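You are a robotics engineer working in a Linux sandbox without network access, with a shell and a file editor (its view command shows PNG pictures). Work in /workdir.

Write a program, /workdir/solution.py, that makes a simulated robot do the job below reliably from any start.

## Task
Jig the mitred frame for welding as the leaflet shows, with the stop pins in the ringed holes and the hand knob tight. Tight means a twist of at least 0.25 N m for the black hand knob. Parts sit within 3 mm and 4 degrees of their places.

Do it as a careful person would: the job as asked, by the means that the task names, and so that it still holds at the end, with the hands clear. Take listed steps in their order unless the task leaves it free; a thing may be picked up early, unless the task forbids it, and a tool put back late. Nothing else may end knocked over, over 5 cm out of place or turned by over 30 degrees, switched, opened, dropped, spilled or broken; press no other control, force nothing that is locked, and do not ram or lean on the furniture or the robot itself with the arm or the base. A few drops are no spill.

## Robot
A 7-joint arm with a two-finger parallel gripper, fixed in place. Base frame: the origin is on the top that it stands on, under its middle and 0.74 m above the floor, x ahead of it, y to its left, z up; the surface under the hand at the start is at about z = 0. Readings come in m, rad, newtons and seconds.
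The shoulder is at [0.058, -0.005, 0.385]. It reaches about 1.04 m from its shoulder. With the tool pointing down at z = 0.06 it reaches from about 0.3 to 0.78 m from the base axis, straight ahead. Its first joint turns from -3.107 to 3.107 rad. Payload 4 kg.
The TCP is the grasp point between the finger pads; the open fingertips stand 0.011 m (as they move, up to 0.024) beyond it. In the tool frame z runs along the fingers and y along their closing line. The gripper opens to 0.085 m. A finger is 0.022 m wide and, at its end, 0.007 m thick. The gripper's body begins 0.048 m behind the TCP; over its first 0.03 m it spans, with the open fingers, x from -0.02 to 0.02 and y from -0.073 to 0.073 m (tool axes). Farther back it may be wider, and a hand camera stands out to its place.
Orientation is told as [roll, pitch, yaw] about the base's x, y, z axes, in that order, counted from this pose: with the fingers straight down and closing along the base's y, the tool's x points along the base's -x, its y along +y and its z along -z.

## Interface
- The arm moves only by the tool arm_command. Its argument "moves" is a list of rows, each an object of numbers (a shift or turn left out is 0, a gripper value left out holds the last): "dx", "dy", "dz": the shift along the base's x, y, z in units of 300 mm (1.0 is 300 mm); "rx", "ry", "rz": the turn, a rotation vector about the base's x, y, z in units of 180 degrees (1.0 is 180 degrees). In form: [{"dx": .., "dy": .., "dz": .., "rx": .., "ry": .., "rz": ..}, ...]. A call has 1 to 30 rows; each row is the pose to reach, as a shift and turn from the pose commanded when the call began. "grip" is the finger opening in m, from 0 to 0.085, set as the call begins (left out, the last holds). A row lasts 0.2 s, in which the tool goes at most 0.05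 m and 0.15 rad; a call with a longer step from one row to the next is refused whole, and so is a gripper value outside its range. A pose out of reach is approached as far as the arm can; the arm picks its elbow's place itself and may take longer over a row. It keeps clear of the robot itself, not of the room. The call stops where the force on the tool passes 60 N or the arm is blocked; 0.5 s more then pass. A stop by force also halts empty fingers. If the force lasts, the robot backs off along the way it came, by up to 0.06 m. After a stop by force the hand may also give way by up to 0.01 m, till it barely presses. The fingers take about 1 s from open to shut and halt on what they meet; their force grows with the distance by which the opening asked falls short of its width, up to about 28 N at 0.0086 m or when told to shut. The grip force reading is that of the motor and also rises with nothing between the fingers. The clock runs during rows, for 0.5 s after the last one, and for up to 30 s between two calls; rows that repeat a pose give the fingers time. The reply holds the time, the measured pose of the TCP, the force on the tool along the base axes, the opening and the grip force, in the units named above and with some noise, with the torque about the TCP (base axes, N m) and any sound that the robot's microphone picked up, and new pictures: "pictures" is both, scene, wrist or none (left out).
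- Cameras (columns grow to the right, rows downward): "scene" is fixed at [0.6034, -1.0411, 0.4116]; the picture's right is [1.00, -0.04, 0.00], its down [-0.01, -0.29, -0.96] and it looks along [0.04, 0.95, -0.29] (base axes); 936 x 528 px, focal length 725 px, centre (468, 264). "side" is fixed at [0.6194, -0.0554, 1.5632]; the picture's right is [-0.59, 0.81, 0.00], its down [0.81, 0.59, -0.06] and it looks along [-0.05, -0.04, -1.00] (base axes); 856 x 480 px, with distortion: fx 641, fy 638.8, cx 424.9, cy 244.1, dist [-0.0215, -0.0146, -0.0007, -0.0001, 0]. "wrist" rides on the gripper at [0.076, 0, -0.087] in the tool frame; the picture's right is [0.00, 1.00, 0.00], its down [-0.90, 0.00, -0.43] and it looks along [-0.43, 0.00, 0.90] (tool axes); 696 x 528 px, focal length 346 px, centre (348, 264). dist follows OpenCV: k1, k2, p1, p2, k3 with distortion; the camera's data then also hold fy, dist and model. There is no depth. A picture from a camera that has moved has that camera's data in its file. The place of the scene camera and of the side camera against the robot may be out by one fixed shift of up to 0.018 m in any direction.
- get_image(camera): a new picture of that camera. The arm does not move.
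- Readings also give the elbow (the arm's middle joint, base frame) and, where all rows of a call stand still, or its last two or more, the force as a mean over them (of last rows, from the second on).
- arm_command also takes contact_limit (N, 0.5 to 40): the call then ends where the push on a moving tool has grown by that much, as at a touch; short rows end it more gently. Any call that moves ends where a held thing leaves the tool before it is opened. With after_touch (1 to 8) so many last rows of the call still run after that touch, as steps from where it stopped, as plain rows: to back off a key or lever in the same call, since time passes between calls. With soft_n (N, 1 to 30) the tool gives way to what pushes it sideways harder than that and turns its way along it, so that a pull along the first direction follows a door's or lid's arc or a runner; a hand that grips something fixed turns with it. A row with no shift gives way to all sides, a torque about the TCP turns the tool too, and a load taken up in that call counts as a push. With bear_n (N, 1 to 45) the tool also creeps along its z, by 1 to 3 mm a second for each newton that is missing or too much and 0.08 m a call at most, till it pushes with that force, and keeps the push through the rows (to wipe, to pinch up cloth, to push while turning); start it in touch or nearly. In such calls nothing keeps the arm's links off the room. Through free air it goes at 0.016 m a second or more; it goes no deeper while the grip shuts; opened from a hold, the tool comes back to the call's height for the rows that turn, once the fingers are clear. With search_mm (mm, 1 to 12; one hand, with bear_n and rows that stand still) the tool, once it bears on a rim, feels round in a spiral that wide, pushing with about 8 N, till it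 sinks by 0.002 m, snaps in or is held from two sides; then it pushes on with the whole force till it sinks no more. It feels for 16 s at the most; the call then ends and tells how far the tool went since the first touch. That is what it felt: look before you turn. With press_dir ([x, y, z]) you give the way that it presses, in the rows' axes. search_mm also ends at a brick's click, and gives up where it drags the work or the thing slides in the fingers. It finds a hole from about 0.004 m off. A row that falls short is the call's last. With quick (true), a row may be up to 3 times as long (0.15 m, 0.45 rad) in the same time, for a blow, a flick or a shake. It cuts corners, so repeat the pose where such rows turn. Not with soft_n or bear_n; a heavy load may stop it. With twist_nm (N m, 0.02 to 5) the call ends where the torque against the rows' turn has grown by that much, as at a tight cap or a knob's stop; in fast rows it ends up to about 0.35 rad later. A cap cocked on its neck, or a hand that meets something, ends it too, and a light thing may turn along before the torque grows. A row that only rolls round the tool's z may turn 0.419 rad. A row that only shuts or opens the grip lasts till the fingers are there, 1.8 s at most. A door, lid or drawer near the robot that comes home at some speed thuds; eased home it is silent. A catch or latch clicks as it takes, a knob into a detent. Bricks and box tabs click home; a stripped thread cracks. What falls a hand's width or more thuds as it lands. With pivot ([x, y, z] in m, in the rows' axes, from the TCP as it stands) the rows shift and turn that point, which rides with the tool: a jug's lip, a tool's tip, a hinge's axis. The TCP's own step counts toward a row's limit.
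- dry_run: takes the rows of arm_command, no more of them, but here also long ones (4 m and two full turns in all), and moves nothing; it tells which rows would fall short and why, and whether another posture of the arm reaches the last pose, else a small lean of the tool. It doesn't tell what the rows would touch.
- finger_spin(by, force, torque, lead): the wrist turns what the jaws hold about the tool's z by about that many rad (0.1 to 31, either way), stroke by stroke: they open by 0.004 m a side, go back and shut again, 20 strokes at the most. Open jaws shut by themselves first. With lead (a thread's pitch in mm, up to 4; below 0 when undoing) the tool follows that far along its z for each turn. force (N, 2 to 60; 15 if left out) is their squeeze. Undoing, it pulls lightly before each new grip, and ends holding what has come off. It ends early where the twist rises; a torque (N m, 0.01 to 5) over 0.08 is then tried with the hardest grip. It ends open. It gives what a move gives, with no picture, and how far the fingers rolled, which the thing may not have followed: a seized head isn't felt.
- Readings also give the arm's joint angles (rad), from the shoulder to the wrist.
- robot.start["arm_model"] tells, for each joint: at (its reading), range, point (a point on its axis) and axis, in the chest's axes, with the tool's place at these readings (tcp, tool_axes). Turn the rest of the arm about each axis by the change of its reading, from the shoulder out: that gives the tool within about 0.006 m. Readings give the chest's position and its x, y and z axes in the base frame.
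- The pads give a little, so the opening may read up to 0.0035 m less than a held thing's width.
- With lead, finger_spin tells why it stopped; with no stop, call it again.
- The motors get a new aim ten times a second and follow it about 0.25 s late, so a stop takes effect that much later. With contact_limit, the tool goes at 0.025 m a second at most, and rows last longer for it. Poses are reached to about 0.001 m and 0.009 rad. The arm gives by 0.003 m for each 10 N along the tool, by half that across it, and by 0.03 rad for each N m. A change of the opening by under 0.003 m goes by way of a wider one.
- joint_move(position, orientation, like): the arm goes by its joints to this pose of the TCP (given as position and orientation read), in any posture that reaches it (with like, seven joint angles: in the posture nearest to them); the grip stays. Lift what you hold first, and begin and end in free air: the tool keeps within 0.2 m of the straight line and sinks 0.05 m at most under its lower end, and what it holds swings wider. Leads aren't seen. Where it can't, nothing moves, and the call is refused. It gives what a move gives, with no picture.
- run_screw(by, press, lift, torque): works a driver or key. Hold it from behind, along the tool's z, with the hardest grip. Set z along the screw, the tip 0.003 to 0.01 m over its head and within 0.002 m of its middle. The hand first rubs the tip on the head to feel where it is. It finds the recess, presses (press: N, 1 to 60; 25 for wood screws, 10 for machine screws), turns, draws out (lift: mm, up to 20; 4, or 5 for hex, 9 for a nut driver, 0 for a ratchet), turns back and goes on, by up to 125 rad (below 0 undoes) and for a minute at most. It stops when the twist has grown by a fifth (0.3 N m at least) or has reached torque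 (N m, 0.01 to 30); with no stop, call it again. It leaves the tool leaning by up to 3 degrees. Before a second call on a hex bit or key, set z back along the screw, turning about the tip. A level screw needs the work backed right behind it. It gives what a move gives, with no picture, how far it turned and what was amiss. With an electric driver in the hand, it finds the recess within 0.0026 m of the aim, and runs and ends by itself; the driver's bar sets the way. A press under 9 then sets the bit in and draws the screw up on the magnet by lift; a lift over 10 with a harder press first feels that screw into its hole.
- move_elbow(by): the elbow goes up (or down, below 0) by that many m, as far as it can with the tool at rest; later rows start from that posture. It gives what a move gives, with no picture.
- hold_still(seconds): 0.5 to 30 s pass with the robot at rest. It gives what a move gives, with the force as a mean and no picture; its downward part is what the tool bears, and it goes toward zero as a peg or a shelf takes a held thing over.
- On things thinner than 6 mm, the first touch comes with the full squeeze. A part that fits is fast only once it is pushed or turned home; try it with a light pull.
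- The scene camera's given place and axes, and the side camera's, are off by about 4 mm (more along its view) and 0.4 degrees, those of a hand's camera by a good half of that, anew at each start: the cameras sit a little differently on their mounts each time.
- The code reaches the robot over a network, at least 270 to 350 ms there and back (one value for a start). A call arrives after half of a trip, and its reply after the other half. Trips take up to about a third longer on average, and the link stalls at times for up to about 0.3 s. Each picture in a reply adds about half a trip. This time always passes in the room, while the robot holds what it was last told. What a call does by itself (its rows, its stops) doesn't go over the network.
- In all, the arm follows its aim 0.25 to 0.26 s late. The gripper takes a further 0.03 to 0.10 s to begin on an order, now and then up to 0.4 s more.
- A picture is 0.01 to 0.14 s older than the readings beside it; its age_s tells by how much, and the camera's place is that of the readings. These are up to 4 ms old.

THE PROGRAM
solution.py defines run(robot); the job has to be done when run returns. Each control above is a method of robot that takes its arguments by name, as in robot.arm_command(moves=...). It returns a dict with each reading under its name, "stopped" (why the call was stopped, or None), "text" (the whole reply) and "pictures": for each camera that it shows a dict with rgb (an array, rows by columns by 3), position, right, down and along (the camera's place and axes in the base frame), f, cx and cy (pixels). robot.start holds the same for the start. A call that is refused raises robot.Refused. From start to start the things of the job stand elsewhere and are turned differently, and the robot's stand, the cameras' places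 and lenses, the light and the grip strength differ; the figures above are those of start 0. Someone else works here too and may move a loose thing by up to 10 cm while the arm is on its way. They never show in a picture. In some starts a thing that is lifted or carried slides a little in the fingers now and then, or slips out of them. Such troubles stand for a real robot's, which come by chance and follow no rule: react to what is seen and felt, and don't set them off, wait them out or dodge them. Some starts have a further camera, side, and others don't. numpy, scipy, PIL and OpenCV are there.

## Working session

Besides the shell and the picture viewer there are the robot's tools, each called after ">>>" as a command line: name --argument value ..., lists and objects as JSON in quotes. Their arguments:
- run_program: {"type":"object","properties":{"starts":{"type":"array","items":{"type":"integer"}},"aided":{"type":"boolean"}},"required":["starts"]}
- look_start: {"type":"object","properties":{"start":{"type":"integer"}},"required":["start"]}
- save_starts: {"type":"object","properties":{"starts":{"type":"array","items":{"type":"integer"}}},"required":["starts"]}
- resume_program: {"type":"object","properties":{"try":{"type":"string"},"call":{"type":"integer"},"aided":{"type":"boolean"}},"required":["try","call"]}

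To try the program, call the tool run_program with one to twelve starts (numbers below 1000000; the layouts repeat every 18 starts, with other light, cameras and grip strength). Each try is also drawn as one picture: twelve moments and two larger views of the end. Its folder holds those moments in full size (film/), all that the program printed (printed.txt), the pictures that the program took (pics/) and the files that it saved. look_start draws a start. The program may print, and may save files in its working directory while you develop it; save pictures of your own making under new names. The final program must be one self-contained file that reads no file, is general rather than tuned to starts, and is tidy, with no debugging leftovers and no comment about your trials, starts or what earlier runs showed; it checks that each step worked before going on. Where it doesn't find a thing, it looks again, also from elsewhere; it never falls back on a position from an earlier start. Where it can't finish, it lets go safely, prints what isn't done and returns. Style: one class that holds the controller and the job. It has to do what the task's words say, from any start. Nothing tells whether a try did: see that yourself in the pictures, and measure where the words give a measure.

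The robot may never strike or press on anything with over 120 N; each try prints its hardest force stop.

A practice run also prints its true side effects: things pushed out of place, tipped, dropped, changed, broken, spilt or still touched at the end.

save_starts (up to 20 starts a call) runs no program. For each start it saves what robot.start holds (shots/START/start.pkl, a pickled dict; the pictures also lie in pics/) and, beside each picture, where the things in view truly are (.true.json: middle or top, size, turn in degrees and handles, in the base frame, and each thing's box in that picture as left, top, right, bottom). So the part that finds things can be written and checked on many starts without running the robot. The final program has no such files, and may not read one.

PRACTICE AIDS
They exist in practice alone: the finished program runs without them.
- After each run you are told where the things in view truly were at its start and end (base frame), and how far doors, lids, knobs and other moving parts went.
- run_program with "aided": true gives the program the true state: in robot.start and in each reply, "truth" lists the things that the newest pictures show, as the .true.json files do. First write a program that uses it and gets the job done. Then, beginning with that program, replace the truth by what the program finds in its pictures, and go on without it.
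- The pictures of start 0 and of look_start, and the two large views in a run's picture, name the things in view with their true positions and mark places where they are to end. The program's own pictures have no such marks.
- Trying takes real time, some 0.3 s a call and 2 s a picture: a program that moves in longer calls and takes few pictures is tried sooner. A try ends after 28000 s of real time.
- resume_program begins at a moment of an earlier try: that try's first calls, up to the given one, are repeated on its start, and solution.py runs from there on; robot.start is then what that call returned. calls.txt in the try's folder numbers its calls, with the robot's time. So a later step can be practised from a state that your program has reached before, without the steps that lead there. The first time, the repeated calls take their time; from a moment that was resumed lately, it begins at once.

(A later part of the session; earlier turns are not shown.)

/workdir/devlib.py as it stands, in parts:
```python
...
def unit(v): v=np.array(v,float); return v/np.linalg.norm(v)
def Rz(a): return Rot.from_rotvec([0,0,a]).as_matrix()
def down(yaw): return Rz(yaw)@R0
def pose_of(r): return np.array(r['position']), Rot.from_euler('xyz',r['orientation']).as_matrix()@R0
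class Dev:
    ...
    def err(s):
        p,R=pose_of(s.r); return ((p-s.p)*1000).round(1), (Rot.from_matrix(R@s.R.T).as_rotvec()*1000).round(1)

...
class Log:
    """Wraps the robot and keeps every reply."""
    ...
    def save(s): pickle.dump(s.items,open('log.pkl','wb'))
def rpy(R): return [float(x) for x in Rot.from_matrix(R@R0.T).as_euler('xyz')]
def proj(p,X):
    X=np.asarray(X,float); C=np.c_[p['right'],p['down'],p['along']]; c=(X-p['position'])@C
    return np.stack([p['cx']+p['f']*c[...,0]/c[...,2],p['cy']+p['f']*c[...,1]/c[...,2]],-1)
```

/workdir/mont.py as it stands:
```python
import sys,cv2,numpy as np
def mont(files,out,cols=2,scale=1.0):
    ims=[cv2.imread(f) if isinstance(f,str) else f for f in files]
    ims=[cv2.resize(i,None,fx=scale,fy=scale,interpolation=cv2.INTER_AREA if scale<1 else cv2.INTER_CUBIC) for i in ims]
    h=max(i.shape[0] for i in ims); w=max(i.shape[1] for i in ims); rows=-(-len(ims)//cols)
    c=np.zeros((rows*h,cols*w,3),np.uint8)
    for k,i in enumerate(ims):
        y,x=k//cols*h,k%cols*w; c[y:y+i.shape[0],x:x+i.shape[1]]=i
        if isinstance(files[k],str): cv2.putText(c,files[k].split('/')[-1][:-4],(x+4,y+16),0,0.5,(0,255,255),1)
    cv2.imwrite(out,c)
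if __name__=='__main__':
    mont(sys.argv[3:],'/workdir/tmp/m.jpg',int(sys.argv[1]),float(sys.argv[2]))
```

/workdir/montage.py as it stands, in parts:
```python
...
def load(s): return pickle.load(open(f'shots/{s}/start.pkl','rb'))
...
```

View /workdir/tmp/m.jpg

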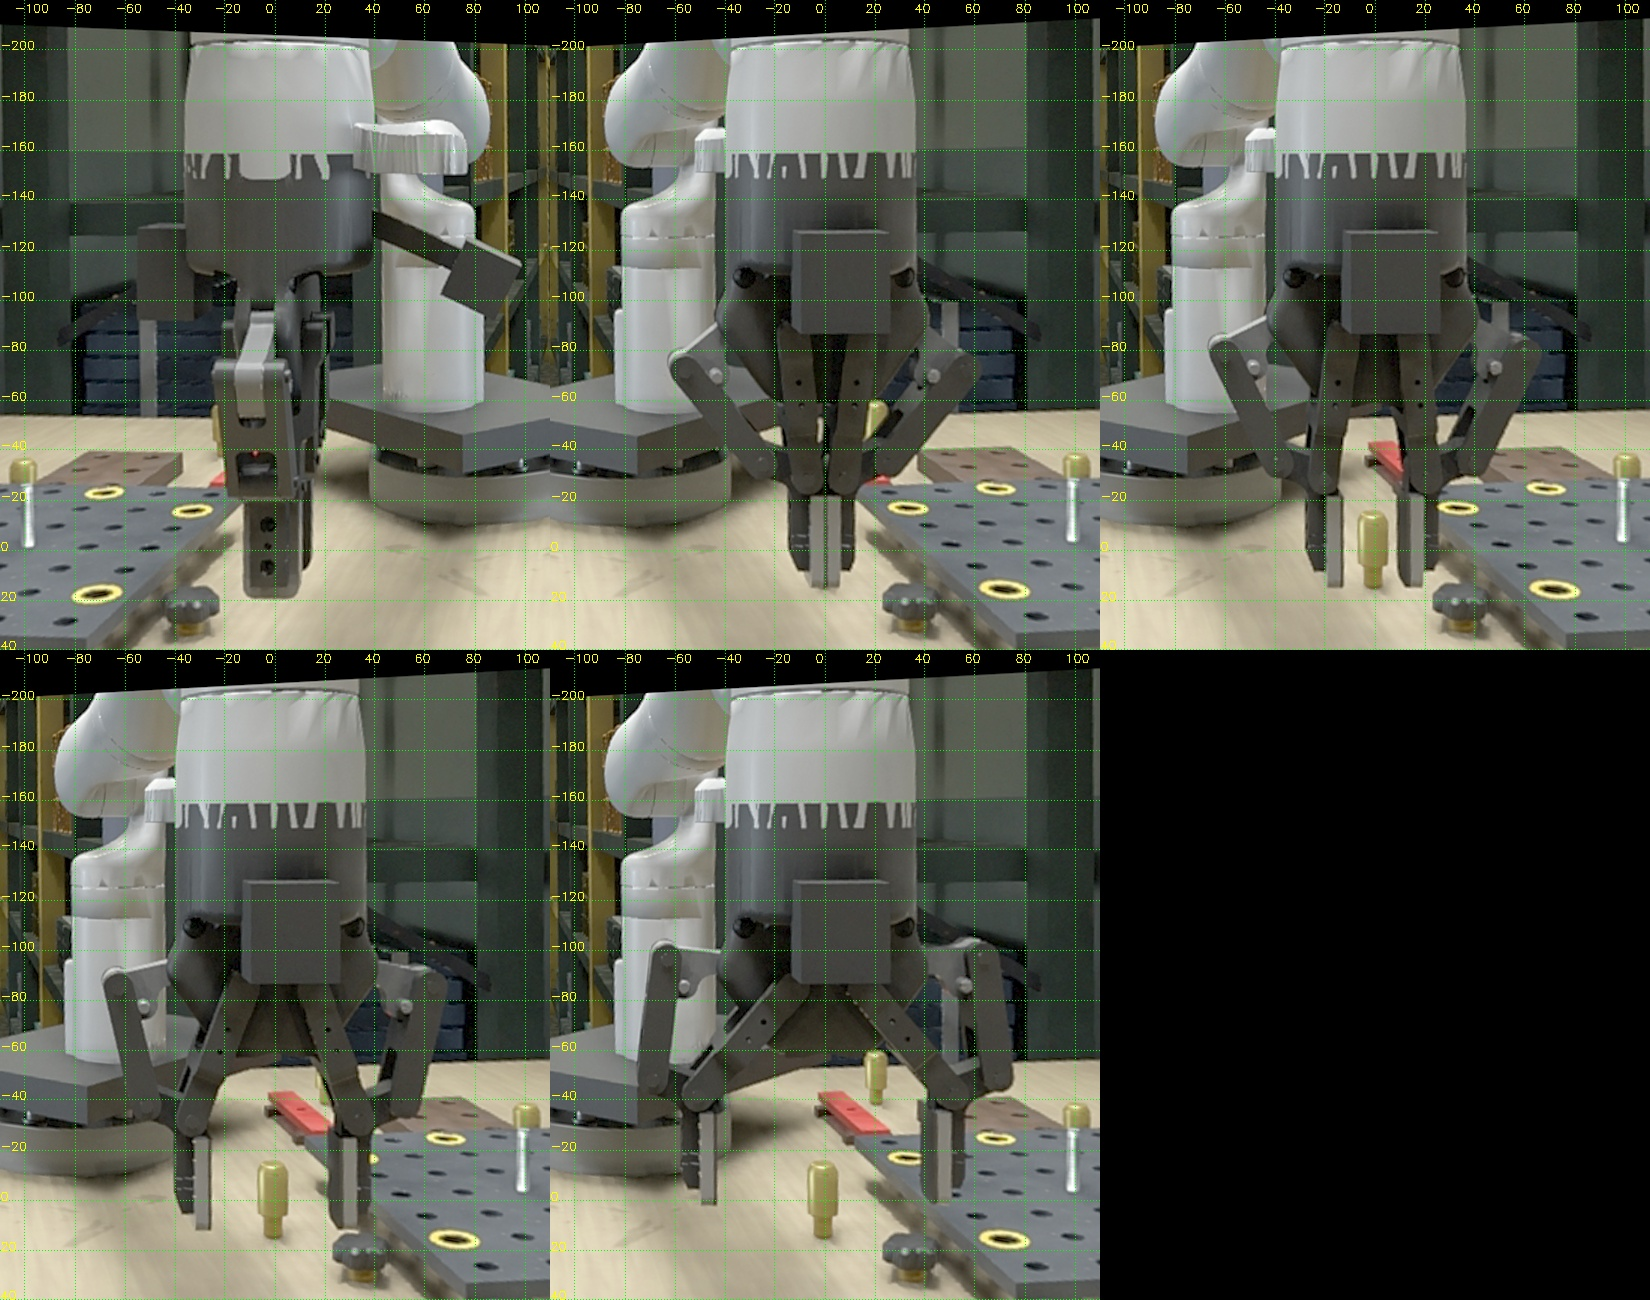

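View /workdir/tmp/m2.jpg

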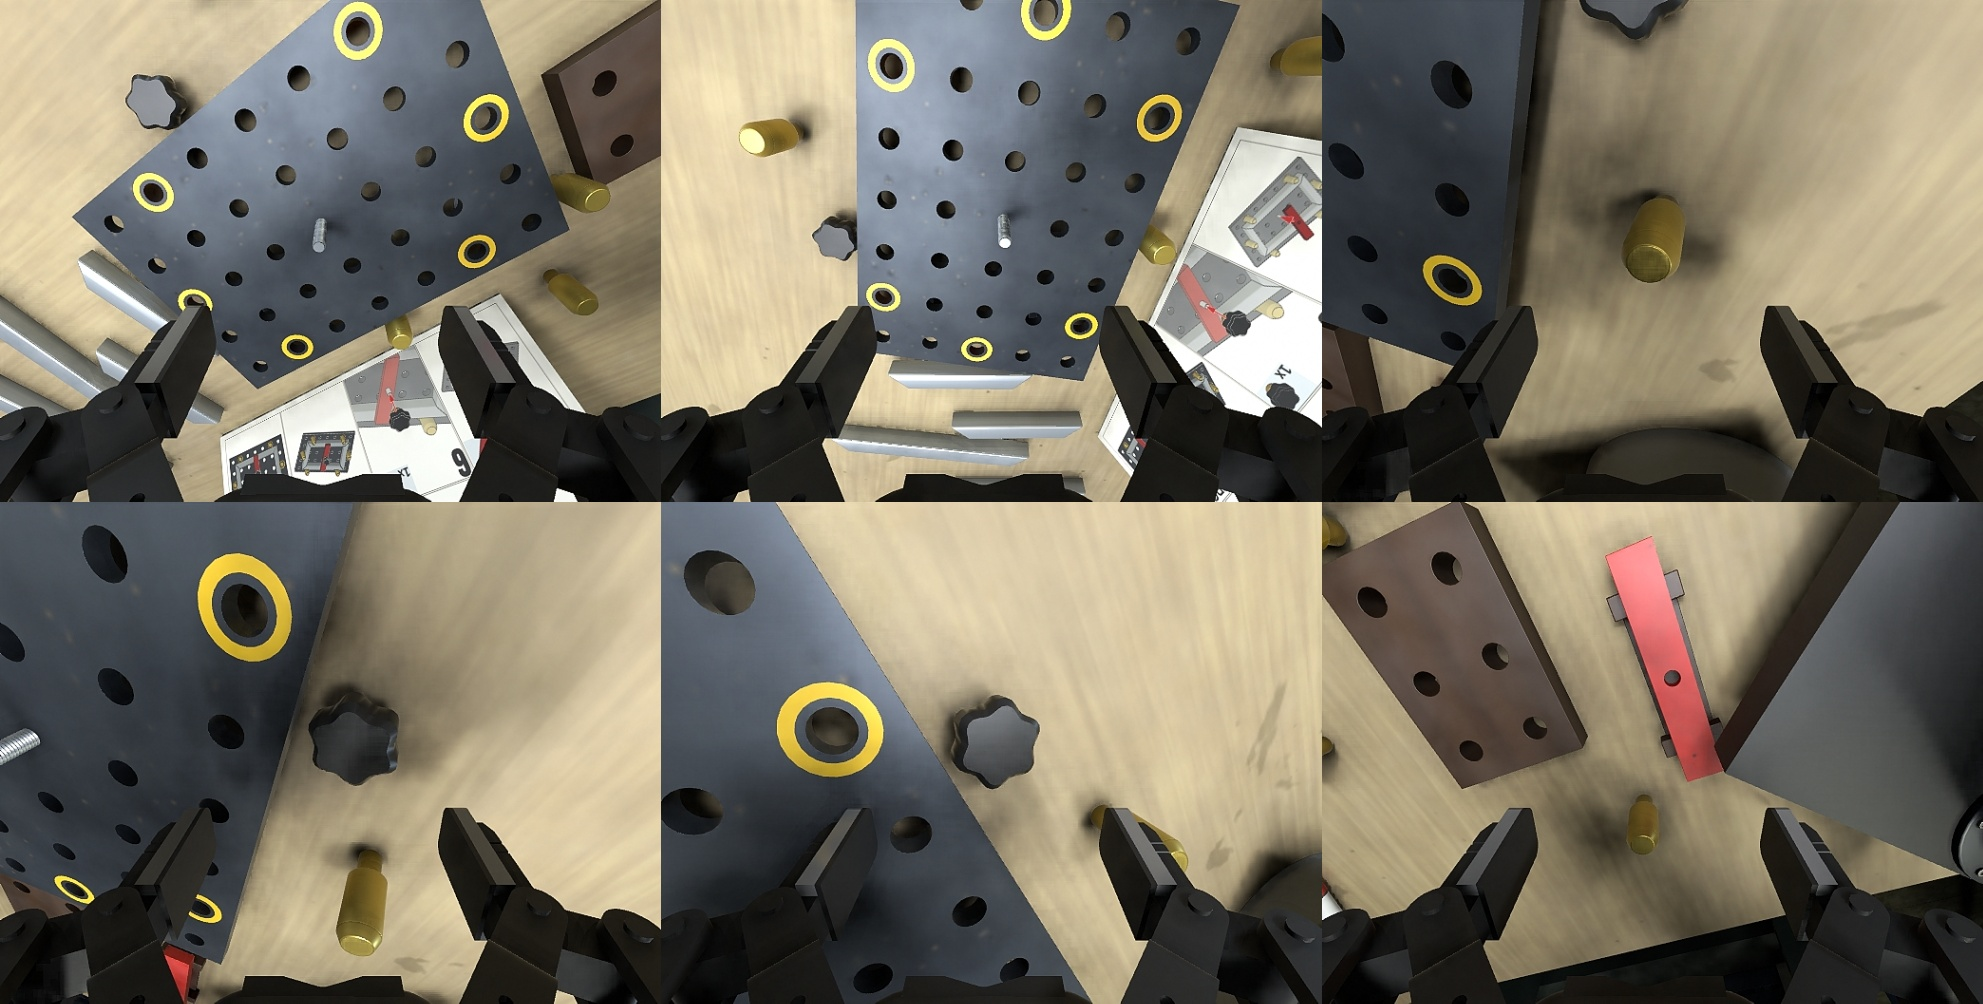

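```bash
cd /workdir; cat > exp1.py <<'E'
import pickle
from devlib import *
from scipy.optimize import least_squares
from scipy.ndimage import map_coordinates
L=pickle.load(open('runs/004_start1/log.pkl','rb'))
am=L[0][2]['arm_model']
def fk(q):
    R=np.eye(3); t=np.zeros(3)
    for qi,a,pt,ax in zip(q,am['at'],am['point'],am['axis']):
        M=Rot.from_rotvec(unit(ax)*(qi-a)).as_matrix(); pt=np.array(pt)
        t=t+R@(pt-M@pt); R=R@M
    return R@am['tcp']+t+L[0][2]['chest position'], R@np.array(am['tool_axes']).T
for n,kw,r in L[::3]:
    p,R=pose_of(r); p2,R2=fk(r['joint angles']); print(((p2-p)*1000).round(1),(Rot.from_matrix(R2@R.T).as_rotvec()*1000).round(1), (R.T@(r['pictures']['wrist']['position']-p)*1000).round(2) if 'wrist' in r['pictures'] else '')
RINGS=np.array([[-.1,-.1],[.1,-.1],[.15,0],[.1,.1],[-.1,.1],[-.15,0]])
def corr(p,d):
    C=np.c_[p['right'],p['down'],p['along']]; q=dict(p); q['position']=p['position']+C@d[:3]; C=C@Rot.from_rotvec(d[3:]).as_matrix()
    q['right'],q['down'],q['along']=C.T; return q
def back(p,uv,z):
    uv=np.asarray(uv,float); C=np.c_[p['right'],p['down'],p['along']]
    d=np.stack([(uv[...,0]-p['cx'])/p['f'],(uv[...,1]-p['cy'])/p['f'],np.ones(uv.shape[:-1])],-1)@C.T
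    return p['position']+d*((z-p['position'][2])/d[...,2])[...,None]
views=[L[i][2]['pictures']['wrist'] for i in (11,12,13,14,15,18,21,24)]
obs=[]
for k,p in enumerate(views):
    im=p['rgb'].astype(float); y=(im[...,0]+im[...,1])/2-im[...,2]
    m=(y>100).astype(np.uint8)
    cs,h=cv2.findContours(m,cv2.RETR_CCOMP,cv2.CHAIN_APPROX_NONE)
    for c,hh in zip(cs,h[0]):
        if hh[3]>=0 and cv2.contourArea(c)>80:
            X=back(p,c[:,0,:],0.045); cen=X.mean(0)
            rr=[]
            for it in range(3):
                a=np.linspace(0,2*np.pi,60,endpoint=False); n=np.c_[np.cos(a),np.sin(a),0*a]; s=np.arange(0.014,0.022,0.0001)
                uv=proj(p,cen+n[:,None]*s[None,:,None]); v=map_coordinates(y,[uv[...,1],uv[...,0]],order=1)
                g=np.maximum(-np.diff(v,axis=1),0)**2; r=(g*(s[1:]+s[:-1])/2).sum(1)/(g.sum(1)+1e-9)
                sol=np.linalg.lstsq(np.c_[n[:,:2],np.ones(60)],r,rcond=None); cen[:2]+=sol[0][:2]
            if sol[1][0]/60<0.0003**2: obs.append((k,proj(p,cen),cen,sol[0][2]))
P=np.array([o[2] for o in obs]); 
def ring(x,i): return np.r_[x[:2]+Rz(x[3])[:2,:2]@RINGS[i]*x[10],x[2]]
x=np.r_[0.45,0,0.045,np.radians(-45),np.zeros(6),1]
x[:2]=(P[:,:2].max(0)+P[:,:2].min(0))/2
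ids=[np.argmin([np.linalg.norm(ring(x,i)-o[2]) for i in range(6)]) for o in obs]
def res(x): return np.concatenate([proj(corr(views[o[0]],x[4:10]),ring(x,i))-o[1] for o,i in zip(obs,ids)]+[x[4:7]/0.003*0.1,x[7:10]/0.004*0.1])
s=least_squares(res,x,x_scale=1e-3); print((s.x*1000).round(2)); print(res(s.x).round(2)); print([o[0] for o in obs],[round(o[3]*1000,2) for o in obs])
print(np.sqrt(np.diag(np.linalg.inv(s.jac.T@s.jac)))*0.2*1000)
pickle.dump(s.x,open('tmp/cal1.pkl','wb'))
E
python3 exp1.py
```

```text
[ 0.2  0.5 -0.3] [1.  1.2 1.6] [ 75.1  -0.2 -86.6]
[0.2 0.  0.7] [-0.9 -0.2  0.1] 
[-0.1  0.3  0.6] [-0.2  1.6  0.3] [ 75.17   0.21 -86.76]
[-0.6 -0.1  0.6] [ 1.4  0.9 -0.5] [ 75.16   0.11 -86.73]
[ 0.2 -0.2  0.5] [-0.6  0.1  0.3] [ 75.75  -0.66 -86.98]
[0.1 0.6 0.5] [-0.1  2.1  0.4] [ 75.31   0.72 -86.98]
[-0.   0.3 -0. ] [-1.6  1.3  0.9] [ 7.614e+01  8.000e-02 -8.654e+01]
[0.1 0.6 0.1] [1.4 0.  0. ] [ 76.42   0.2  -86.67]
[-0.   0.1  0.2] [ 0.8  0.  -0.9] [ 76.26  -0.46 -86.81]
[0.3 0.3 0.2] [ 1.7  0.7 -1.5] [ 76.49  -0.43 -86.83]
[ 4.5627e+02  3.2300e+00  4.2040e+01 -7.8332e+02  1.6100e+00 -1.4200e+00
 -2.0200e+00 -8.8000e-01 -4.0000e-01 -1.4900e+00  9.9869e+02]
[ 0.31 -0.05  0.13 -0.12  0.52 -0.13 -0.04 -0.05  0.17  0.02  0.16  0.06
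 -0.14  0.18  0.02 -0.02 -0.24 -0.1  -0.07 -0.11 -0.13 -0.33  0.22  0.26
  0.23  0.28  0.33  0.12  0.07  0.38  0.04 -0.09 -0.1  -0.14 -0.32 -0.21
 -0.03 -0.11 -0.04  0.03 -0.13  0.01 -0.41  0.04  0.    0.14 -0.05  0.06
  0.02  0.16 -0.16 -0.17  0.05 -0.05 -0.07 -0.02 -0.01 -0.04]
[0, 0, 0, 0, 0, 1, 1, 1, 1, 1, 1, 2, 2, 2, 2, 3, 3, 3, 3, 4, 4, 4, 4, 5, 6, 7] [np.float64(16.17), np.float64(16.2), np.float64(16.19), np.float64(16.19), np.float64(16.2), np.float64(16.17), np.float64(16.1), np.float64(16.17), np.float64(16.13), np.float64(16.19), np.float64(16.15), np.float64(16.26), np.float64(16.14), np.float64(16.19), np.float64(16.19), np.float64(16.24), np.float64(16.23), np.float64(16.2), np.float64(16.18), np.float64(16.21), np.float64(16.2), np.float64(16.19), np.float64(16.15), np.float64(15.83), np.float64(15.88), np.float64(15.72)]
[0.04631048 0.04896162 0.29211941 0.95618115 0.20136664 0.11940682
 0.27604721 0.60157718 0.76481456 0.82579774 0.46119493]
```

```bash
cd /workdir; python3 - <<'E'
import pickle
from devlib import *
np.set_printoptions(suppress=True,linewidth=200)
def show(r):
    w=r['pictures']['wrist']; p,R=pose_of(r); C=np.c_[w['right'],w['down'],w['along']]
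    Rc=C@CAMR.T
    print(r['orientation'],(Rot.from_matrix(R.T@Rc).as_rotvec()*1000).round(1),((w['position']-R@[0.0758,0,-0.0868]-p)*1000).round(2),w['age_s'],w['f'],w['cx'],w['cy'])
for s in range(0,18,2): show(pickle.load(open(f'shots/{s}/start.pkl','rb')))
print()
for n,kw,r in pickle.load(open('runs/004_start1/log.pkl','rb')):
    if 'wrist' in r['pictures']: show(r)
E
```

```text
[0.0, 0.0, 0.0] [-0.1  0.  -3. ] [ 0.8 -0.2 -0.1] 0.028 346.4 348.0 264.0
[0.0, 0.0, 0.0] [-1.4  2.4  0.7] [-0.3  0.8 -0.3] 0.047 346.4 348.0 264.0
[0.0, 0.0, 0.0] [ 0.2 -0.5  0.2] [ 1.   0.4 -0.3] 0.082 346.4 348.0 264.0
[0.0, 0.0, 0.0] [ 1.1  1.5 -2.6] [ 0.7 -0.5 -0.1] 0.042 346.4 348.0 264.0
[0.0, 0.0, 0.0] [ 0.1 -0.2  0.7] [ 1.3 -0.1 -0.2] 0.035 346.4 348.0 264.0
[0.0, 0.0, 0.0] [-0.   2.6  0.5] [-0.5 -0.1 -0.1] 0.02 346.4 348.0 264.0
[0.0, 0.0, 0.0] [ 1.1  2.2 -0.1] [-0.7 -0.1  0.1] 0.1 346.4 348.0 264.0
[0.0, 0.0, 0.0] [-0.   1.5 -2.3] [ 0.4  0.3 -0.1] 0.124 346.4 348.0 264.0
[0.0, 0.0, 0.0] [ 2.   0.9 -0. ] [ 0.6 -0.9 -0.2] 0.045 346.4 348.0 264.0

[0.0, 0.0, 0.0] [ 0.9  1.7 -0.1] [ 0.7 -0.2 -0.2] 0.032 346.4 348.0 264.0
[-0.004, -0.011, 0.691] [-0.2  1.9  0.2] [ 0.77 -0.45 -0.06] 0.02 346.4 348.0 264.0
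[-0.004, -0.012, 0.691] [-0.4  2.6  0.7] [ 0.73 -0.4  -0.08] 0.039 346.4 348.0 264.0
[-0.003, -0.01, -0.878] [1.3 0.9 0.8] [ 0.56 -0.36 -0.04] 0.027 346.4 348.0 264.0
[-0.004, -0.011, -0.879] [0.1 1.9 1. ] [ 0.49 -0.43 -0.06] 0.047 346.4 348.0 264.0
[-0.004, -0.011, -0.879] [0.1 1.9 1. ] [ 0.49 -0.43 -0.06] 0.023 346.4 348.0 264.0
[-0.004, -0.011, -0.879] [0.1 1.9 1. ] [ 0.49 -0.43 -0.06] 0.046 346.4 348.0 264.0
[-0.007, -0.009, 0.192] [1.  2.1 1.2] [ 0.39 -0.18 -0.01] 0.018 346.4 348.0 264.0
[-0.002, -0.009, 0.996] [ 0.2  2.2 -0. ] [ 0.58 -0.32  0.19] 0.051 346.4 348.0 264.0
[-0.005, -0.016, -0.609] [1.5 2.3 1.2] [ 0.56 -0.41  0.12] 0.033 346.4 348.0 264.0
[-0.005, -0.009, -1.281] [-0.2  1.5  0.5] [ 0.57 -0.61  0.09] 0.038 346.4 348.0 264.0
[-0.003, -0.009, -1.281] [1.7 0.1 0.8] [ 0.83 -0.26  0.19] 0.028 346.4 348.0 264.0
[-0.149, -0.085, 2.693] [-1.9  2.3  1.6] [ 0.27 -0.17 -0.29] 0.044 346.4 348.0 264.0
[-0.227, -0.124, 2.704] [-0.9  1.8  1.4] [ 0.47 -0.4  -0.25] 0.046 346.4 348.0 264.0
[0.325, 0.147, 1.923] [-0.3  2.2  0.5] [ 0.58 -0.29 -0.07] 0.021 346.4 348.0 264.0
[0.003, -0.003, 2.012] [-1.1  1.3  1.1] [ 0.68 -0.43  0.03] 0.045 346.4 348.0 264.0
```

```bash
cd /workdir; cat >> devlib.py <<'E'
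def corr(p,d):
    C=np.c_[p['right'],p['down'],p['along']]; q=dict(p); q['position']=p['position']+C@d[:3]; C=C@Rot.from_rotvec(d[3:]).as_matrix()
    q['right'],q['down'],q['along']=C.T; return q
def back(p,uv,z):
    uv=np.asarray(uv,float); C=np.c_[p['right'],p['down'],p['along']]
    d=np.stack([(uv[...,0]-p['cx'])/p['f'],(uv[...,1]-p['cy'])/p['f'],np.ones(uv.shape[:-1])],-1)@C.T
    return p['position']+d*((z-p['position'][2])/d[...,2])[...,None]
def rect(pic,o,ex,ey,xr,yr,res=0.0002,grid=10,gamma=0.7):
    a=np.arange(xr[0]/1000,xr[1]/1000,res); b=np.arange(yr[1]/1000,yr[0]/1000,-res)
    A,B=np.meshgrid(a,b); X=np.array(o)+A[...,None]*np.array(ex)+B[...,None]*np.array(ey)
    uv=proj(pic,X).astype(np.float32)
    im=cv2.remap(pic['rgb'][...,::-1].copy(),uv[...,0],uv[...,1],cv2.INTER_CUBIC)
    im=(255*(im/255.)**gamma).astype(np.uint8)
    for v in range(-(-xr[0]//grid)*grid,xr[1],grid):
        x=int(round((v-xr[0])/1000/res)); im[::4,x]=(0,255,0); cv2.putText(im,str(v),(x-10,12),0,0.4,(255,0,255),1)
    for v in range(-(-yr[0]//grid)*grid,yr[1],grid):
        y=min(im.shape[0]-1,int(round((yr[1]-v)/1000/res))); im[y,::4]=(0,255,0); cv2.putText(im,str(v),(0,y),0,0.4,(255,0,255),1)
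    return im
E
python3 - <<'E'
import pickle
from devlib import *
from mont import mont
L=pickle.load(open('runs/004_start1/log.pkl','rb')); x=pickle.load(open('tmp/cal1.pkl','rb'))
W=lambda i: corr(L[i][2]['pictures']['wrist'],x[4:10])
ex,ey,ez=Rz(x[3]).T; o=x[:3]
def vert(pic,c,xr,yr,**k):
    d=np.array(c)-pic['position']; e=unit([d[1],-d[0],0]); return rect(pic,c,e,[0,0,1],xr,yr,**k)
S=L[0][2]['pictures']['scene']
ims=[rect(W(24),o+ex*0.1-ey*0.1,ex,ey,(-30,30),(-35,25),0.00012,5),
 rect(W(24),[0.388,-0.143,0.028],ex,ey,(-30,30),(-30,30),0.00012,5),
 vert(W(21),[0.295,-0.109,0],(-30,30),(-15,85),res=0.0002),
 vert(W(11),o,(-30,30),(-15,85),res=0.0002),
 rect(W(27),[0.155,0.198,0.022],ex,ey,(-100,100),(-50,150),0.0004,20),
 vert(S,[0.388,-0.143,0],(-50,50),(-30,70),res=0.0002),
 vert(S,[0.295,-0.109,0],(-50,50),(-20,80),res=0.0002),
 vert(S,o,(-50,50),(-20,80),res=0.0002),
 rect(L[0][2]['pictures']['side'],o,ex,ey,(-200,200),(-200,200),0.0008,25)]
mont(ims,'tmp/m.jpg',3,1)
E
```

```text
(no output)
```

View /workdir/tmp/m.jpg

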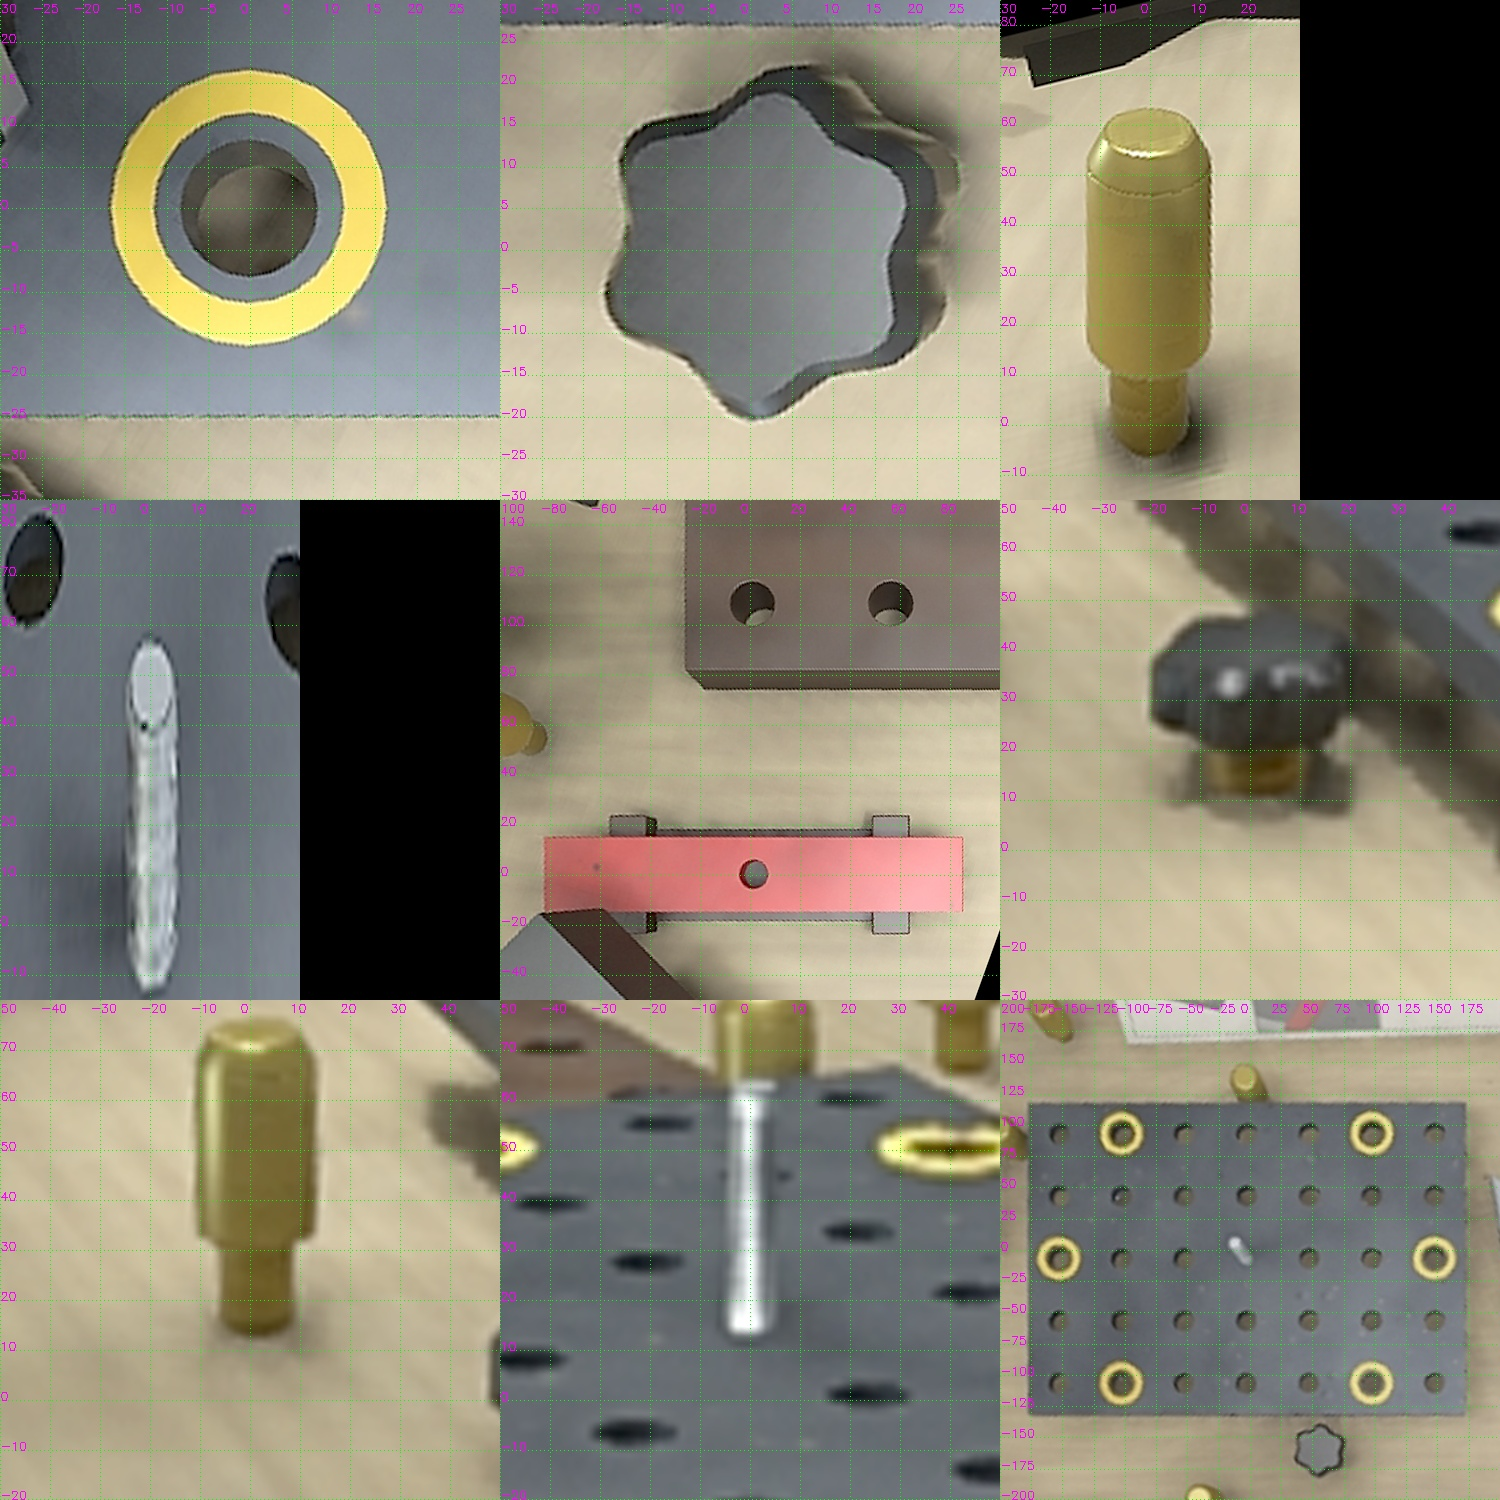

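```bash
cd /workdir; cat >> devlib.py <<'E'
def _rz(a):
    c,s=np.cos(a),np.sin(a); o=np.zeros_like(a); return np.stack([c,-s,o,s,c,o,o,o,o+1],-1).reshape(a.shape+(3,3))
def _ry(a):
    c,s=np.cos(a),np.sin(a); o=np.zeros_like(a); return np.stack([c,o,s,o,o+1,o,-s,o,c],-1).reshape(a.shape+(3,3))
SH=np.array([0.06,0,0.385]); L1,L2,L3=0.4212,0.3144,0.3095
LIM=np.array([[-3.05433, 3.05433], [-2.19911, 2.19911], [-3.05433, 3.05433], [0.03491, 2.53073], [-3.05433, 3.05433], [-2.04204, 2.04204], [-3.05433, 3.05433]])
def wrap(a): return (a+np.pi)%(2*np.pi)-np.pi
def ik(p,R,psi):
    psi=np.atleast_1d(np.array(psi,float)); w=np.array(p)-L3*R[:,2]-SH; d=np.linalg.norm(w)
    if d>L1+L2-0.002: return np.zeros((0,7))
    u=w/d; a=(L1**2-L2**2+d*d)/(2*d); h=np.sqrt(L1**2-a*a); up=unit(np.array([0,0,1])-u*u[2]); side=np.cross(up,u)
    e=a*u+h*(np.cos(psi)[:,None]*up+np.sin(psi)[:,None]*side)
    q1=np.arctan2(e[:,1],e[:,0]); q2=np.arccos(e[:,2]/L1); A=_rz(q1)@_ry(q2)
    f=np.einsum('nji,nj->ni',A,w-e); q3=-np.arctan2(f[:,1],f[:,0]); q4=np.arccos(np.clip(f[:,2]/L2,-1,1))
    M=np.swapaxes(A@_rz(-q3)@_ry(q4),1,2)@R@np.diag([-1.,-1,1])
    q5=-np.arctan2(M[:,1,2],M[:,0,2]); q6=np.arccos(np.clip(M[:,2,2],-1,1)); q7=-np.arctan2(M[:,2,1],-M[:,2,0])
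    return np.r_[np.c_[q1,q2,q3,q4,q5,q6,q7],np.c_[q1,q2,q3,q4,wrap(q5+np.pi),-q6,wrap(q7+np.pi)]]
def margin(q): return np.minimum(q-LIM[:,0],LIM[:,1]-q).min(-1)
class Dev2(Dev):
    def sync(s): s.p,s.R=pose_of(s.r)
    def go(s,p,R=None,**kw):
        r=Dev.go(s,p,R,**kw)
        for k in r:
            if k.startswith('out of'): print('SHORT',r[k]); s.sync()
        return r
    def jm(s,p,R,psis=np.radians(np.arange(-60,61,10))):
        q=ik(p,R,psis); c=np.minimum(margin(q),0.5)-0.1*np.abs(np.r_[psis,psis])-0.02*np.abs(q-s.r['joint angles']).sum(1); q=q[np.argmax(c)]
        t=s.r['time_s']
        s.r=s.robot.joint_move(position=[float(x) for x in p],orientation=rpy(R),like=[float(x) for x in q]); s.p,s.R=np.array(p,float),R
        print('jm',round(s.r['time_s']-t,1),s.err(),q.round(2),s.r['joint angles'],s.r['stopped'])
    def show(s,tag=''):
        r=s.r; print(tag,r['time_s'],*s.err(),'F',r['contact_force'],'T',r['ft_torque'],'w',r['width'],r['finger_force'],'q',r['joint angles'],{k:v for k,v in r.items() if k not in s.robot.start and not k.startswith('joints')})
E
python3 - <<'E'
import pickle
from devlib import *
np.set_printoptions(suppress=True,linewidth=200)
L=pickle.load(open('runs/004_start1/log.pkl','rb'))
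for n,kw,r in L[::5]:
    p,R=pose_of(r); ps=np.radians(np.arange(-180,180,1)); q=ik(p,R,ps)
    if len(q): k=np.argmin(np.abs(q-r['joint angles']).sum(1)); print(k%360-180,q[k].round(3),r['joint angles'])
E
cat > solution.py <<'E'
import sys,os; sys.path.insert(0,'/workdir')
from devlib import *
np.set_printoptions(suppress=True,linewidth=200)
def run(robot):
    robot=Log(robot); d=Dev2(robot)
    o=np.array([0.4563-0.0006,0.0032+0.0003,0.042]); A=Rz(-0.7833)
    def truth(name,near):
        t=[t for t in d.r['truth'] if t['name']==name]; t=min(t,key=lambda t:np.linalg.norm(np.array(t['centre'][:2])-near[:2])); return t['centre'],t['yaw'],t['tilt']
    try:
        for pin,yaw,hole,off in (((0.295,-0.109),np.pi,(-.1,-.1),(0,0,0)),((0.483,0.255),0.8+np.pi/2,(.1,-.1),(0.002,0,0))):
            R=down(yaw)
            d.jm([*pin,0.2],R); d.go(d.p,grip=0.045,hold=3,pictures='wrist'); d.show('above')
            d.go([*pin,0.1]); d.show('low')
            d.go([*pin,0.052],contact_limit=8,pictures='wrist'); d.show('at')
            d.go(d.p,grip=0.0,pictures='wrist'); d.show('shut')
            d.go([*pin,0.16],pictures='wrist'); d.show('lift'); print(truth('stop pin',d.p))
            h=o+A@[*hole,0]+off
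            d.jm(h+[0,0,0.12],R); d.go(h+[0,0,0.06],hold=2,pictures='wrist'); d.show('over'); print(h,truth('stop pin',d.p))
            d.go(h+[0,0,0.03],contact_limit=5); d.show('touch'); d.sync()
            d.go(d.p,hold=3,bear_n=10,search_mm=4,pictures='wrist'); d.show('search'); d.sync(); print(d.p-h)
            d.go(d.p,grip=0.045); d.go(d.p+[0,0,0.1],pictures='wrist'); d.show('up');print(h,truth('stop pin',d.p))
    finally: robot.save()
E
```

```text
1 [-0.849  0.375  0.043  1.826 -0.019  0.941 -2.242] [-0.836, 0.374, 0.063, 1.826, -0.028, 0.944, -2.229]
79 [-0.781  1.385  1.391  0.16  -1.376  1.723 -1.513] [-0.764, 1.367, 1.393, 0.169, -1.374, 1.74, -1.52]
83 [ 0.599  1.179  1.805  1.959 -1.129  1.623 -1.531] [0.635, 1.154, 1.843, 1.986, -1.091, 1.63, -1.527]
113 [ 0.739  1.568  2.114  2.033 -1.303  2.041 -3.061] [0.78, 1.548, 2.145, 2.056, -1.251, 2.051, -3.058]
43 [ 0.105  0.853  1.084  2.021 -0.98   1.181  1.073] [0.12, 0.819, 1.098, 2.047, -0.955, 1.175, 1.07]
69 [ 0.672  1.19   1.427  1.941 -0.909  1.19  -0.154] [0.7, 1.164, 1.454, 1.969, -0.883, 1.194, -0.15]
```

>>> run_program --starts '[1]' --aided true

```text
start 1: the program ran to its end; ended at 66 s after 24 calls; force stops 0; side effects: none; picture: runs/005_start1/film.png
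truly, at the start (base frame, m): stop pin middle [0.483, 0.255, 0.03], turned 179.0 degrees; stop pin middle [0.391, 0.374, 0.03], turned 59.0 degrees; stop pin middle [0.126, 0.312, 0.03], turned 117.0 degrees; stop pin middle [0.555, 0.101, 0.03], turned 160.0 degrees; stop pin middle [0.295, -0.109, 0.03], turned -41.0 degrees; stop pin middle [0.389, 0.21, 0.03], turned -105.0 degrees; long mitred tube middle [0.694, -0.278, 0.013], turned 47.0 degrees; long mitred tube middle [0.835, -0.266, 0.013], turned 56.0 degrees; short mitred tube middle [0.606, -0.16, 0.013], turned 55.0 degrees; short mitred tube middle [0.723, -0.155, 0.013], turned 56.0 degrees; red clamp bridge middle [0.155, 0.198, 0.017], turned -45.0 degrees; black hand knob middle [0.388, -0.143, 0.014], turned -51.0 degrees
truly, at the end (base frame, m): stop pin middle [0.457, -0.138, 0.052], turned 178.0 degrees; stop pin middle [0.391, 0.374, 0.03], turned 59.0 degrees; stop pin middle [0.126, 0.312, 0.03], turned 117.0 degrees; stop pin middle [0.555, 0.101, 0.03], turned 160.0 degrees; stop pin middle [0.315, 0.003, 0.052], turned -38.0 degrees; stop pin middle [0.389, 0.21, 0.03], turned -105.0 degrees; long mitred tube middle [0.694, -0.278, 0.013], turned 47.0 degrees; long mitred tube middle [0.835, -0.266, 0.013], turned 56.0 degrees; short mitred tube middle [0.606, -0.16, 0.013], turned 55.0 degrees; short mitred tube middle [0.723, -0.155, 0.013], turned 56.0 degrees; red clamp bridge middle [0.155, 0.198, 0.017], turned -45.0 degrees; black hand knob middle [0.388, -0.143, 0.014], turned -51.0 degrees; fixture leaflet middle [0.732, 0.136, 0.133], turned -43.0 degrees
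4] [-0.335, 0.611, 0.002, 1.923, 0.0, 0.607, -0.433] None
over 57.5 [ 0.1  0.1 -1. ] [-1.4 -1.4  1.2] F [1.0, 0.0, -1.9] T [-0.01, 0.01, -0.02] w 0.0248 23.4 q [-0.333, 0.745, 0.003, 1.951, -0.007, 0.443, -0.428] {'mean force': [0.18, 0.06, -2.59]}
[ 0.45799672 -0.13792104  0.042     ] ([0.458, -0.138, 0.081], 179.0, 1)
STOP time_s: 59.2
position: [0.4571, -0.1376, 0.0908]
orientation: [0.0, 0.0, 2.372]
contact_force: [-0.7, 0.9, -1.0]
ft_torque: [0.01, 0.01, -0.02]
width: 0.0248
finger_force: 23.9
joint angles: [-0.333, 0.768, 0.005, 1.955, -0.009, 0.419, -0.426]
elbow: [0.3367, -0.1028, 0.6857]
joints allow a turn about the tool's z of: [3.665, -4.538]
chest position: [0.0001, 0.0002, 0.3849]
chest axes: [[1.0, 0.0, 0.0], [0.0, 1.0, 0.0], [0.0, 0.0, 1.0]]
stopped in row 1: the force on the tool changed by as much as was asked; the commanded pose now lies on the row's line, as far along as the tool got
touch 59.2 [0. 0. 0.] [0. 0. 0.] F [-0.7, 0.9, -1.0] T [0.01, 0.01, -0.02] w 0.0248 23.9 q [-0.333, 0.768, 0.005, 1.955, -0.009, 0.419, -0.426] {'stopped in row 1': "the force on the tool changed by as much as was asked; the commanded pose now lies on the row's line, as far along as the tool got"}
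STOP time_s: 62.3
position: [0.4566, -0.1372, 0.0726]
orientation: [0.005, -0.002, 2.372]
contact_force: [-0.7, -0.1, -1.4]
mean force: [-1.82, 0.24, 2.84]
ft_torque: [-0.05, 0.03, 0.0]
width: 0.0248
finger_force: 23.8
joint angles: [-0.325, 0.812, 0.012, 1.953, -0.009, 0.38, -0.428]
elbow: [0.3467, -0.1032, 0.6759]
joints allow a turn about the tool's z of: [3.665, -4.538]
the tool went since the first touch: [0.0001, 0.0004, -0.017]
chest position: [0.0001, 0.0002, 0.3849]
chest axes: [[1.0, 0.0, 0.0], [0.0, 1.0, 0.0], [0.0, 0.0, 1.0]]
stopped in row 4: it sank and bears again, or is held from two sides; the commanded pose is now the measured one
search 62.3 [0. 0. 0.] [0. 0. 0.] F [-0.7, -0.1, -1.4] T [-0.05, 0.03, 0.0] w 0.0248 23.8 q [-0.325, 0.812, 0.012, 1.953, -0.009, 0.38, -0.428] {'mean force': [-1.82, 0.24, 2.84], 'the tool went since the first touch': [0.0001, 0.0004, -0.017], 'stopped in row 4': 'it sank and bears again, or is held from two sides; the commanded pose is now the measured one'}
[-0.00139672  0.00072104  0.0306    ]
up 65.4 [ 0.3 -2.3 -1. ] [-1.4 -1.4  0. ] F [-0.3, 0.1, -0.8] T [0.02, 0.03, 0.03] w 0.0451 0.1 q [-0.325, 0.592, 0.019, 1.913, -0.01, 0.641, -0.422] {}
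[ 0.45799672 -0.13792104  0.042     ] ([0.457, -0.138, 0.052], 178.0, 0)
```

```bash
cd /workdir; grep -E '^(jm|above|low|at|shut|lift|over|touch|search|up|\[|\()' runs/005_start1/printed.txt | cut -c1-190; python3 - <<'E'
import pickle
from mont import mont
L=pickle.load(open('runs/005_start1/log.pkl','rb'))
ims=[r['pictures']['wrist']['rgb'][...,::-1].copy() for n,k,r in L[1:] if 'wrist' in r['pictures']]
mont([ims[i] for i in (1,2,3,4,5,6)],'tmp/m.jpg',3,0.8)
E
```

```text
jm 8.6 (array([ 0. , -0.3, -0.3]), array([-3. ,  4. ,  0.4])) [-0.43  0.28 -0.    2.39  0.    0.47  0.43] [-0.445, 0.281, -0.01, 2.389, 0.016, 0.473, 0.421] None
above 10.8 [ 0.  -0.3 -0.2] [-3.   4.  -1.6] F [0.1, 0.0, 0.6] T [0.01, -0.01, 0.0] w 0.0454 0.1 q [-0.445, 0.281, -0.01, 2.389, 0.014, 0.475, 0.421] {'mean force': [-0.15, -0.31, 0.0]}
low 12.3 [-0.1  1.6  2.1] [-2.   6.  -1.6] F [-0.8, 0.9, -0.2] T [-0.03, -0.06, -0.04] w 0.0454 0.0 q [-0.428, 0.627, 0.005, 2.475, 0.024, 0.045, 0.405] {}
at 15.1 [-0.1  0.7  1.2] [-2.   4.  -1.6] F [-0.3, 0.5, 0.5] T [0.0, -0.04, -0.01] w 0.0454 0.0 q [-0.424, 0.813, 0.01, 2.477, 0.028, -0.145, 0.403] {}
shut 16.7 [0.8 0.8 1.2] [-3.   4.  -1.6] F [-0.8, -0.8, 0.1] T [-0.02, 0.03, 0.01] w 0.0247 24.0 q [-0.422, 0.813, 0.01, 2.475, 0.028, -0.145, 0.401] {'mean force': [-0.14, -0.17, 0.2]}
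lift 18.2 [-0.3  1.5  0.7] [-2.   4.  -1.6] F [-1.3, -0.7, -1.2] T [0.0, 0.02, -0.03] w 0.0247 23.9 q [-0.44, 0.408, -0.012, 2.436, 0.03, 0.298, 0.4] {}
([0.294, -0.108, 0.138], -41.0, 0)
jm 2.5 (array([ 0.2, -0.2,  0.4]), array([ 3. , -2. , -1.6])) [ 0.01  0.4   0.    2.45 -0.    0.29 -0.01] [0.023, 0.396, 0.024, 2.452, -0.044, 0.291, 0.04] None
over 22.3 [-2.6  0.5  0.1] [ 3.  -2.  -1.6] F [0.8, 0.1, -2.8] T [-0.02, 0.02, 0.02] w 0.0247 23.4 q [0.003, 0.627, -0.003, 2.501, -0.056, 0.014, 0.047] {'mean force': [0.03, -0.09, -2.39]}
[0.31427896 0.00320328 0.042     ] ([0.311, 0.004, 0.079], -41.0, 0)
touch 24.1 [0. 0. 0.] [0. 0. 0.] F [1.8, 0.1, 0.2] T [0.02, -0.01, -0.03] w 0.0247 24.4 q [0.0, 0.661, -0.007, 2.505, -0.054, -0.033, 0.047] {'stopped in row 1': "the force on the tool chang
search 35.1 [0. 0. 0.] [0. 0. 0.] F [1.8, 1.0, -1.9] T [0.06, -0.06, -0.04] w 0.0247 23.5 q [-0.019, 0.73, -0.017, 2.468, -0.042, -0.033, 0.058] {'mean force': [2.42, 0.01, 4.33], 'the tool 
[ 0.00142104 -0.00050328  0.0335    ]
up 38.2 [-0.3  0.6  0.9] [-1. -2. -1.] F [1.0, 0.4, -0.9] T [0.01, 0.0, 0.02] w 0.0453 0.1 q [0.007, 0.36, 0.012, 2.412, -0.033, 0.393, 0.044] {}
[0.31427896 0.00320328 0.042     ] ([0.315, 0.003, 0.052], -38.0, 0)
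jm 5.0 (array([-0.4,  0.4,  0.2]), array([-1.5,  4.2,  1.2])) [ 0.54  0.66 -0.    1.63  0.    0.85 -1.31] [0.55, 0.661, 0.017, 1.628, -0.016, 0.857, -1.297] None
above 44.8 [-0.2  0.2  0.3] [-1.5  4.2  1.2] F [-1.2, -0.1, -0.3] T [-0.01, -0.03, -0.02] w 0.0453 0.2 q [0.55, 0.661, 0.017, 1.628, -0.016, 0.855, -1.297] {'mean force': [-0.13, 0.06, -0.17
low 46.4 [-0.3 -1.8 -2.6] [-1.4  1.4  1.2] F [-0.6, -0.4, -0.1] T [0.02, 0.0, -0.01] w 0.0453 0.1 q [0.552, 0.841, 0.023, 1.693, -0.026, 0.609, -1.285] {}
at 49.1 [-1.5 -1.  -2.1] [-1.4 -1.4  1.2] F [0.1, 0.3, 0.4] T [0.0, 0.01, -0.04] w 0.0453 0.1 q [0.555, 0.937, 0.023, 1.696, -0.035, 0.51, -1.281] {}
shut 50.6 [-1.  -0.6 -1.6] [ 0.  -2.8  1.2] F [0.6, 0.4, 0.8] T [0.03, 0.0, 0.01] w 0.0248 23.8 q [0.555, 0.935, 0.023, 1.696, -0.035, 0.508, -1.281] {'mean force': [0.28, -0.19, 0.28]}
lift 52.2 [-2.1  1.7  0.3] [-2.8 -0.   1.2] F [-0.3, 0.7, -1.1] T [0.03, -0.01, 0.01] w 0.0248 23.7 q [0.555, 0.724, 0.014, 1.667, -0.012, 0.752, -1.306] {}
([0.481, 0.256, 0.14], 179.0, 1)
jm 3.7 (array([-0.3,  0.1, -0.2]), array([0. , 0. , 1.2])) [-0.33  0.61 -0.    1.92  0.    0.61 -0.44] [-0.335, 0.611, 0.002, 1.923, 0.0, 0.607, -0.433] None
over 57.5 [ 0.1  0.1 -1. ] [-1.4 -1.4  1.2] F [1.0, 0.0, -1.9] T [-0.01, 0.01, -0.02] w 0.0248 23.4 q [-0.333, 0.745, 0.003, 1.951, -0.007, 0.443, -0.428] {'mean force': [0.18, 0.06, -2.59]}
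[ 0.45799672 -0.13792104  0.042     ] ([0.458, -0.138, 0.081], 179.0, 1)
touch 59.2 [0. 0. 0.] [0. 0. 0.] F [-0.7, 0.9, -1.0] T [0.01, 0.01, -0.02] w 0.0248 23.9 q [-0.333, 0.768, 0.005, 1.955, -0.009, 0.419, -0.426] {'stopped in row 1': "the force on the tool ch
search 62.3 [0. 0. 0.] [0. 0. 0.] F [-0.7, -0.1, -1.4] T [-0.05, 0.03, 0.0] w 0.0248 23.8 q [-0.325, 0.812, 0.012, 1.953, -0.009, 0.38, -0.428] {'mean force': [-1.82, 0.24, 2.84], 'the tool 
[-0.00139672  0.00072104  0.0306    ]
up 65.4 [ 0.3 -2.3 -1. ] [-1.4 -1.4  0. ] F [-0.3, 0.1, -0.8] T [0.02, 0.03, 0.03] w 0.0451 0.1 q [-0.325, 0.592, 0.019, 1.913, -0.01, 0.641, -0.422] {}
[ 0.45799672 -0.13792104  0.042     ] ([0.457, -0.138, 0.052], 178.0, 0)
```

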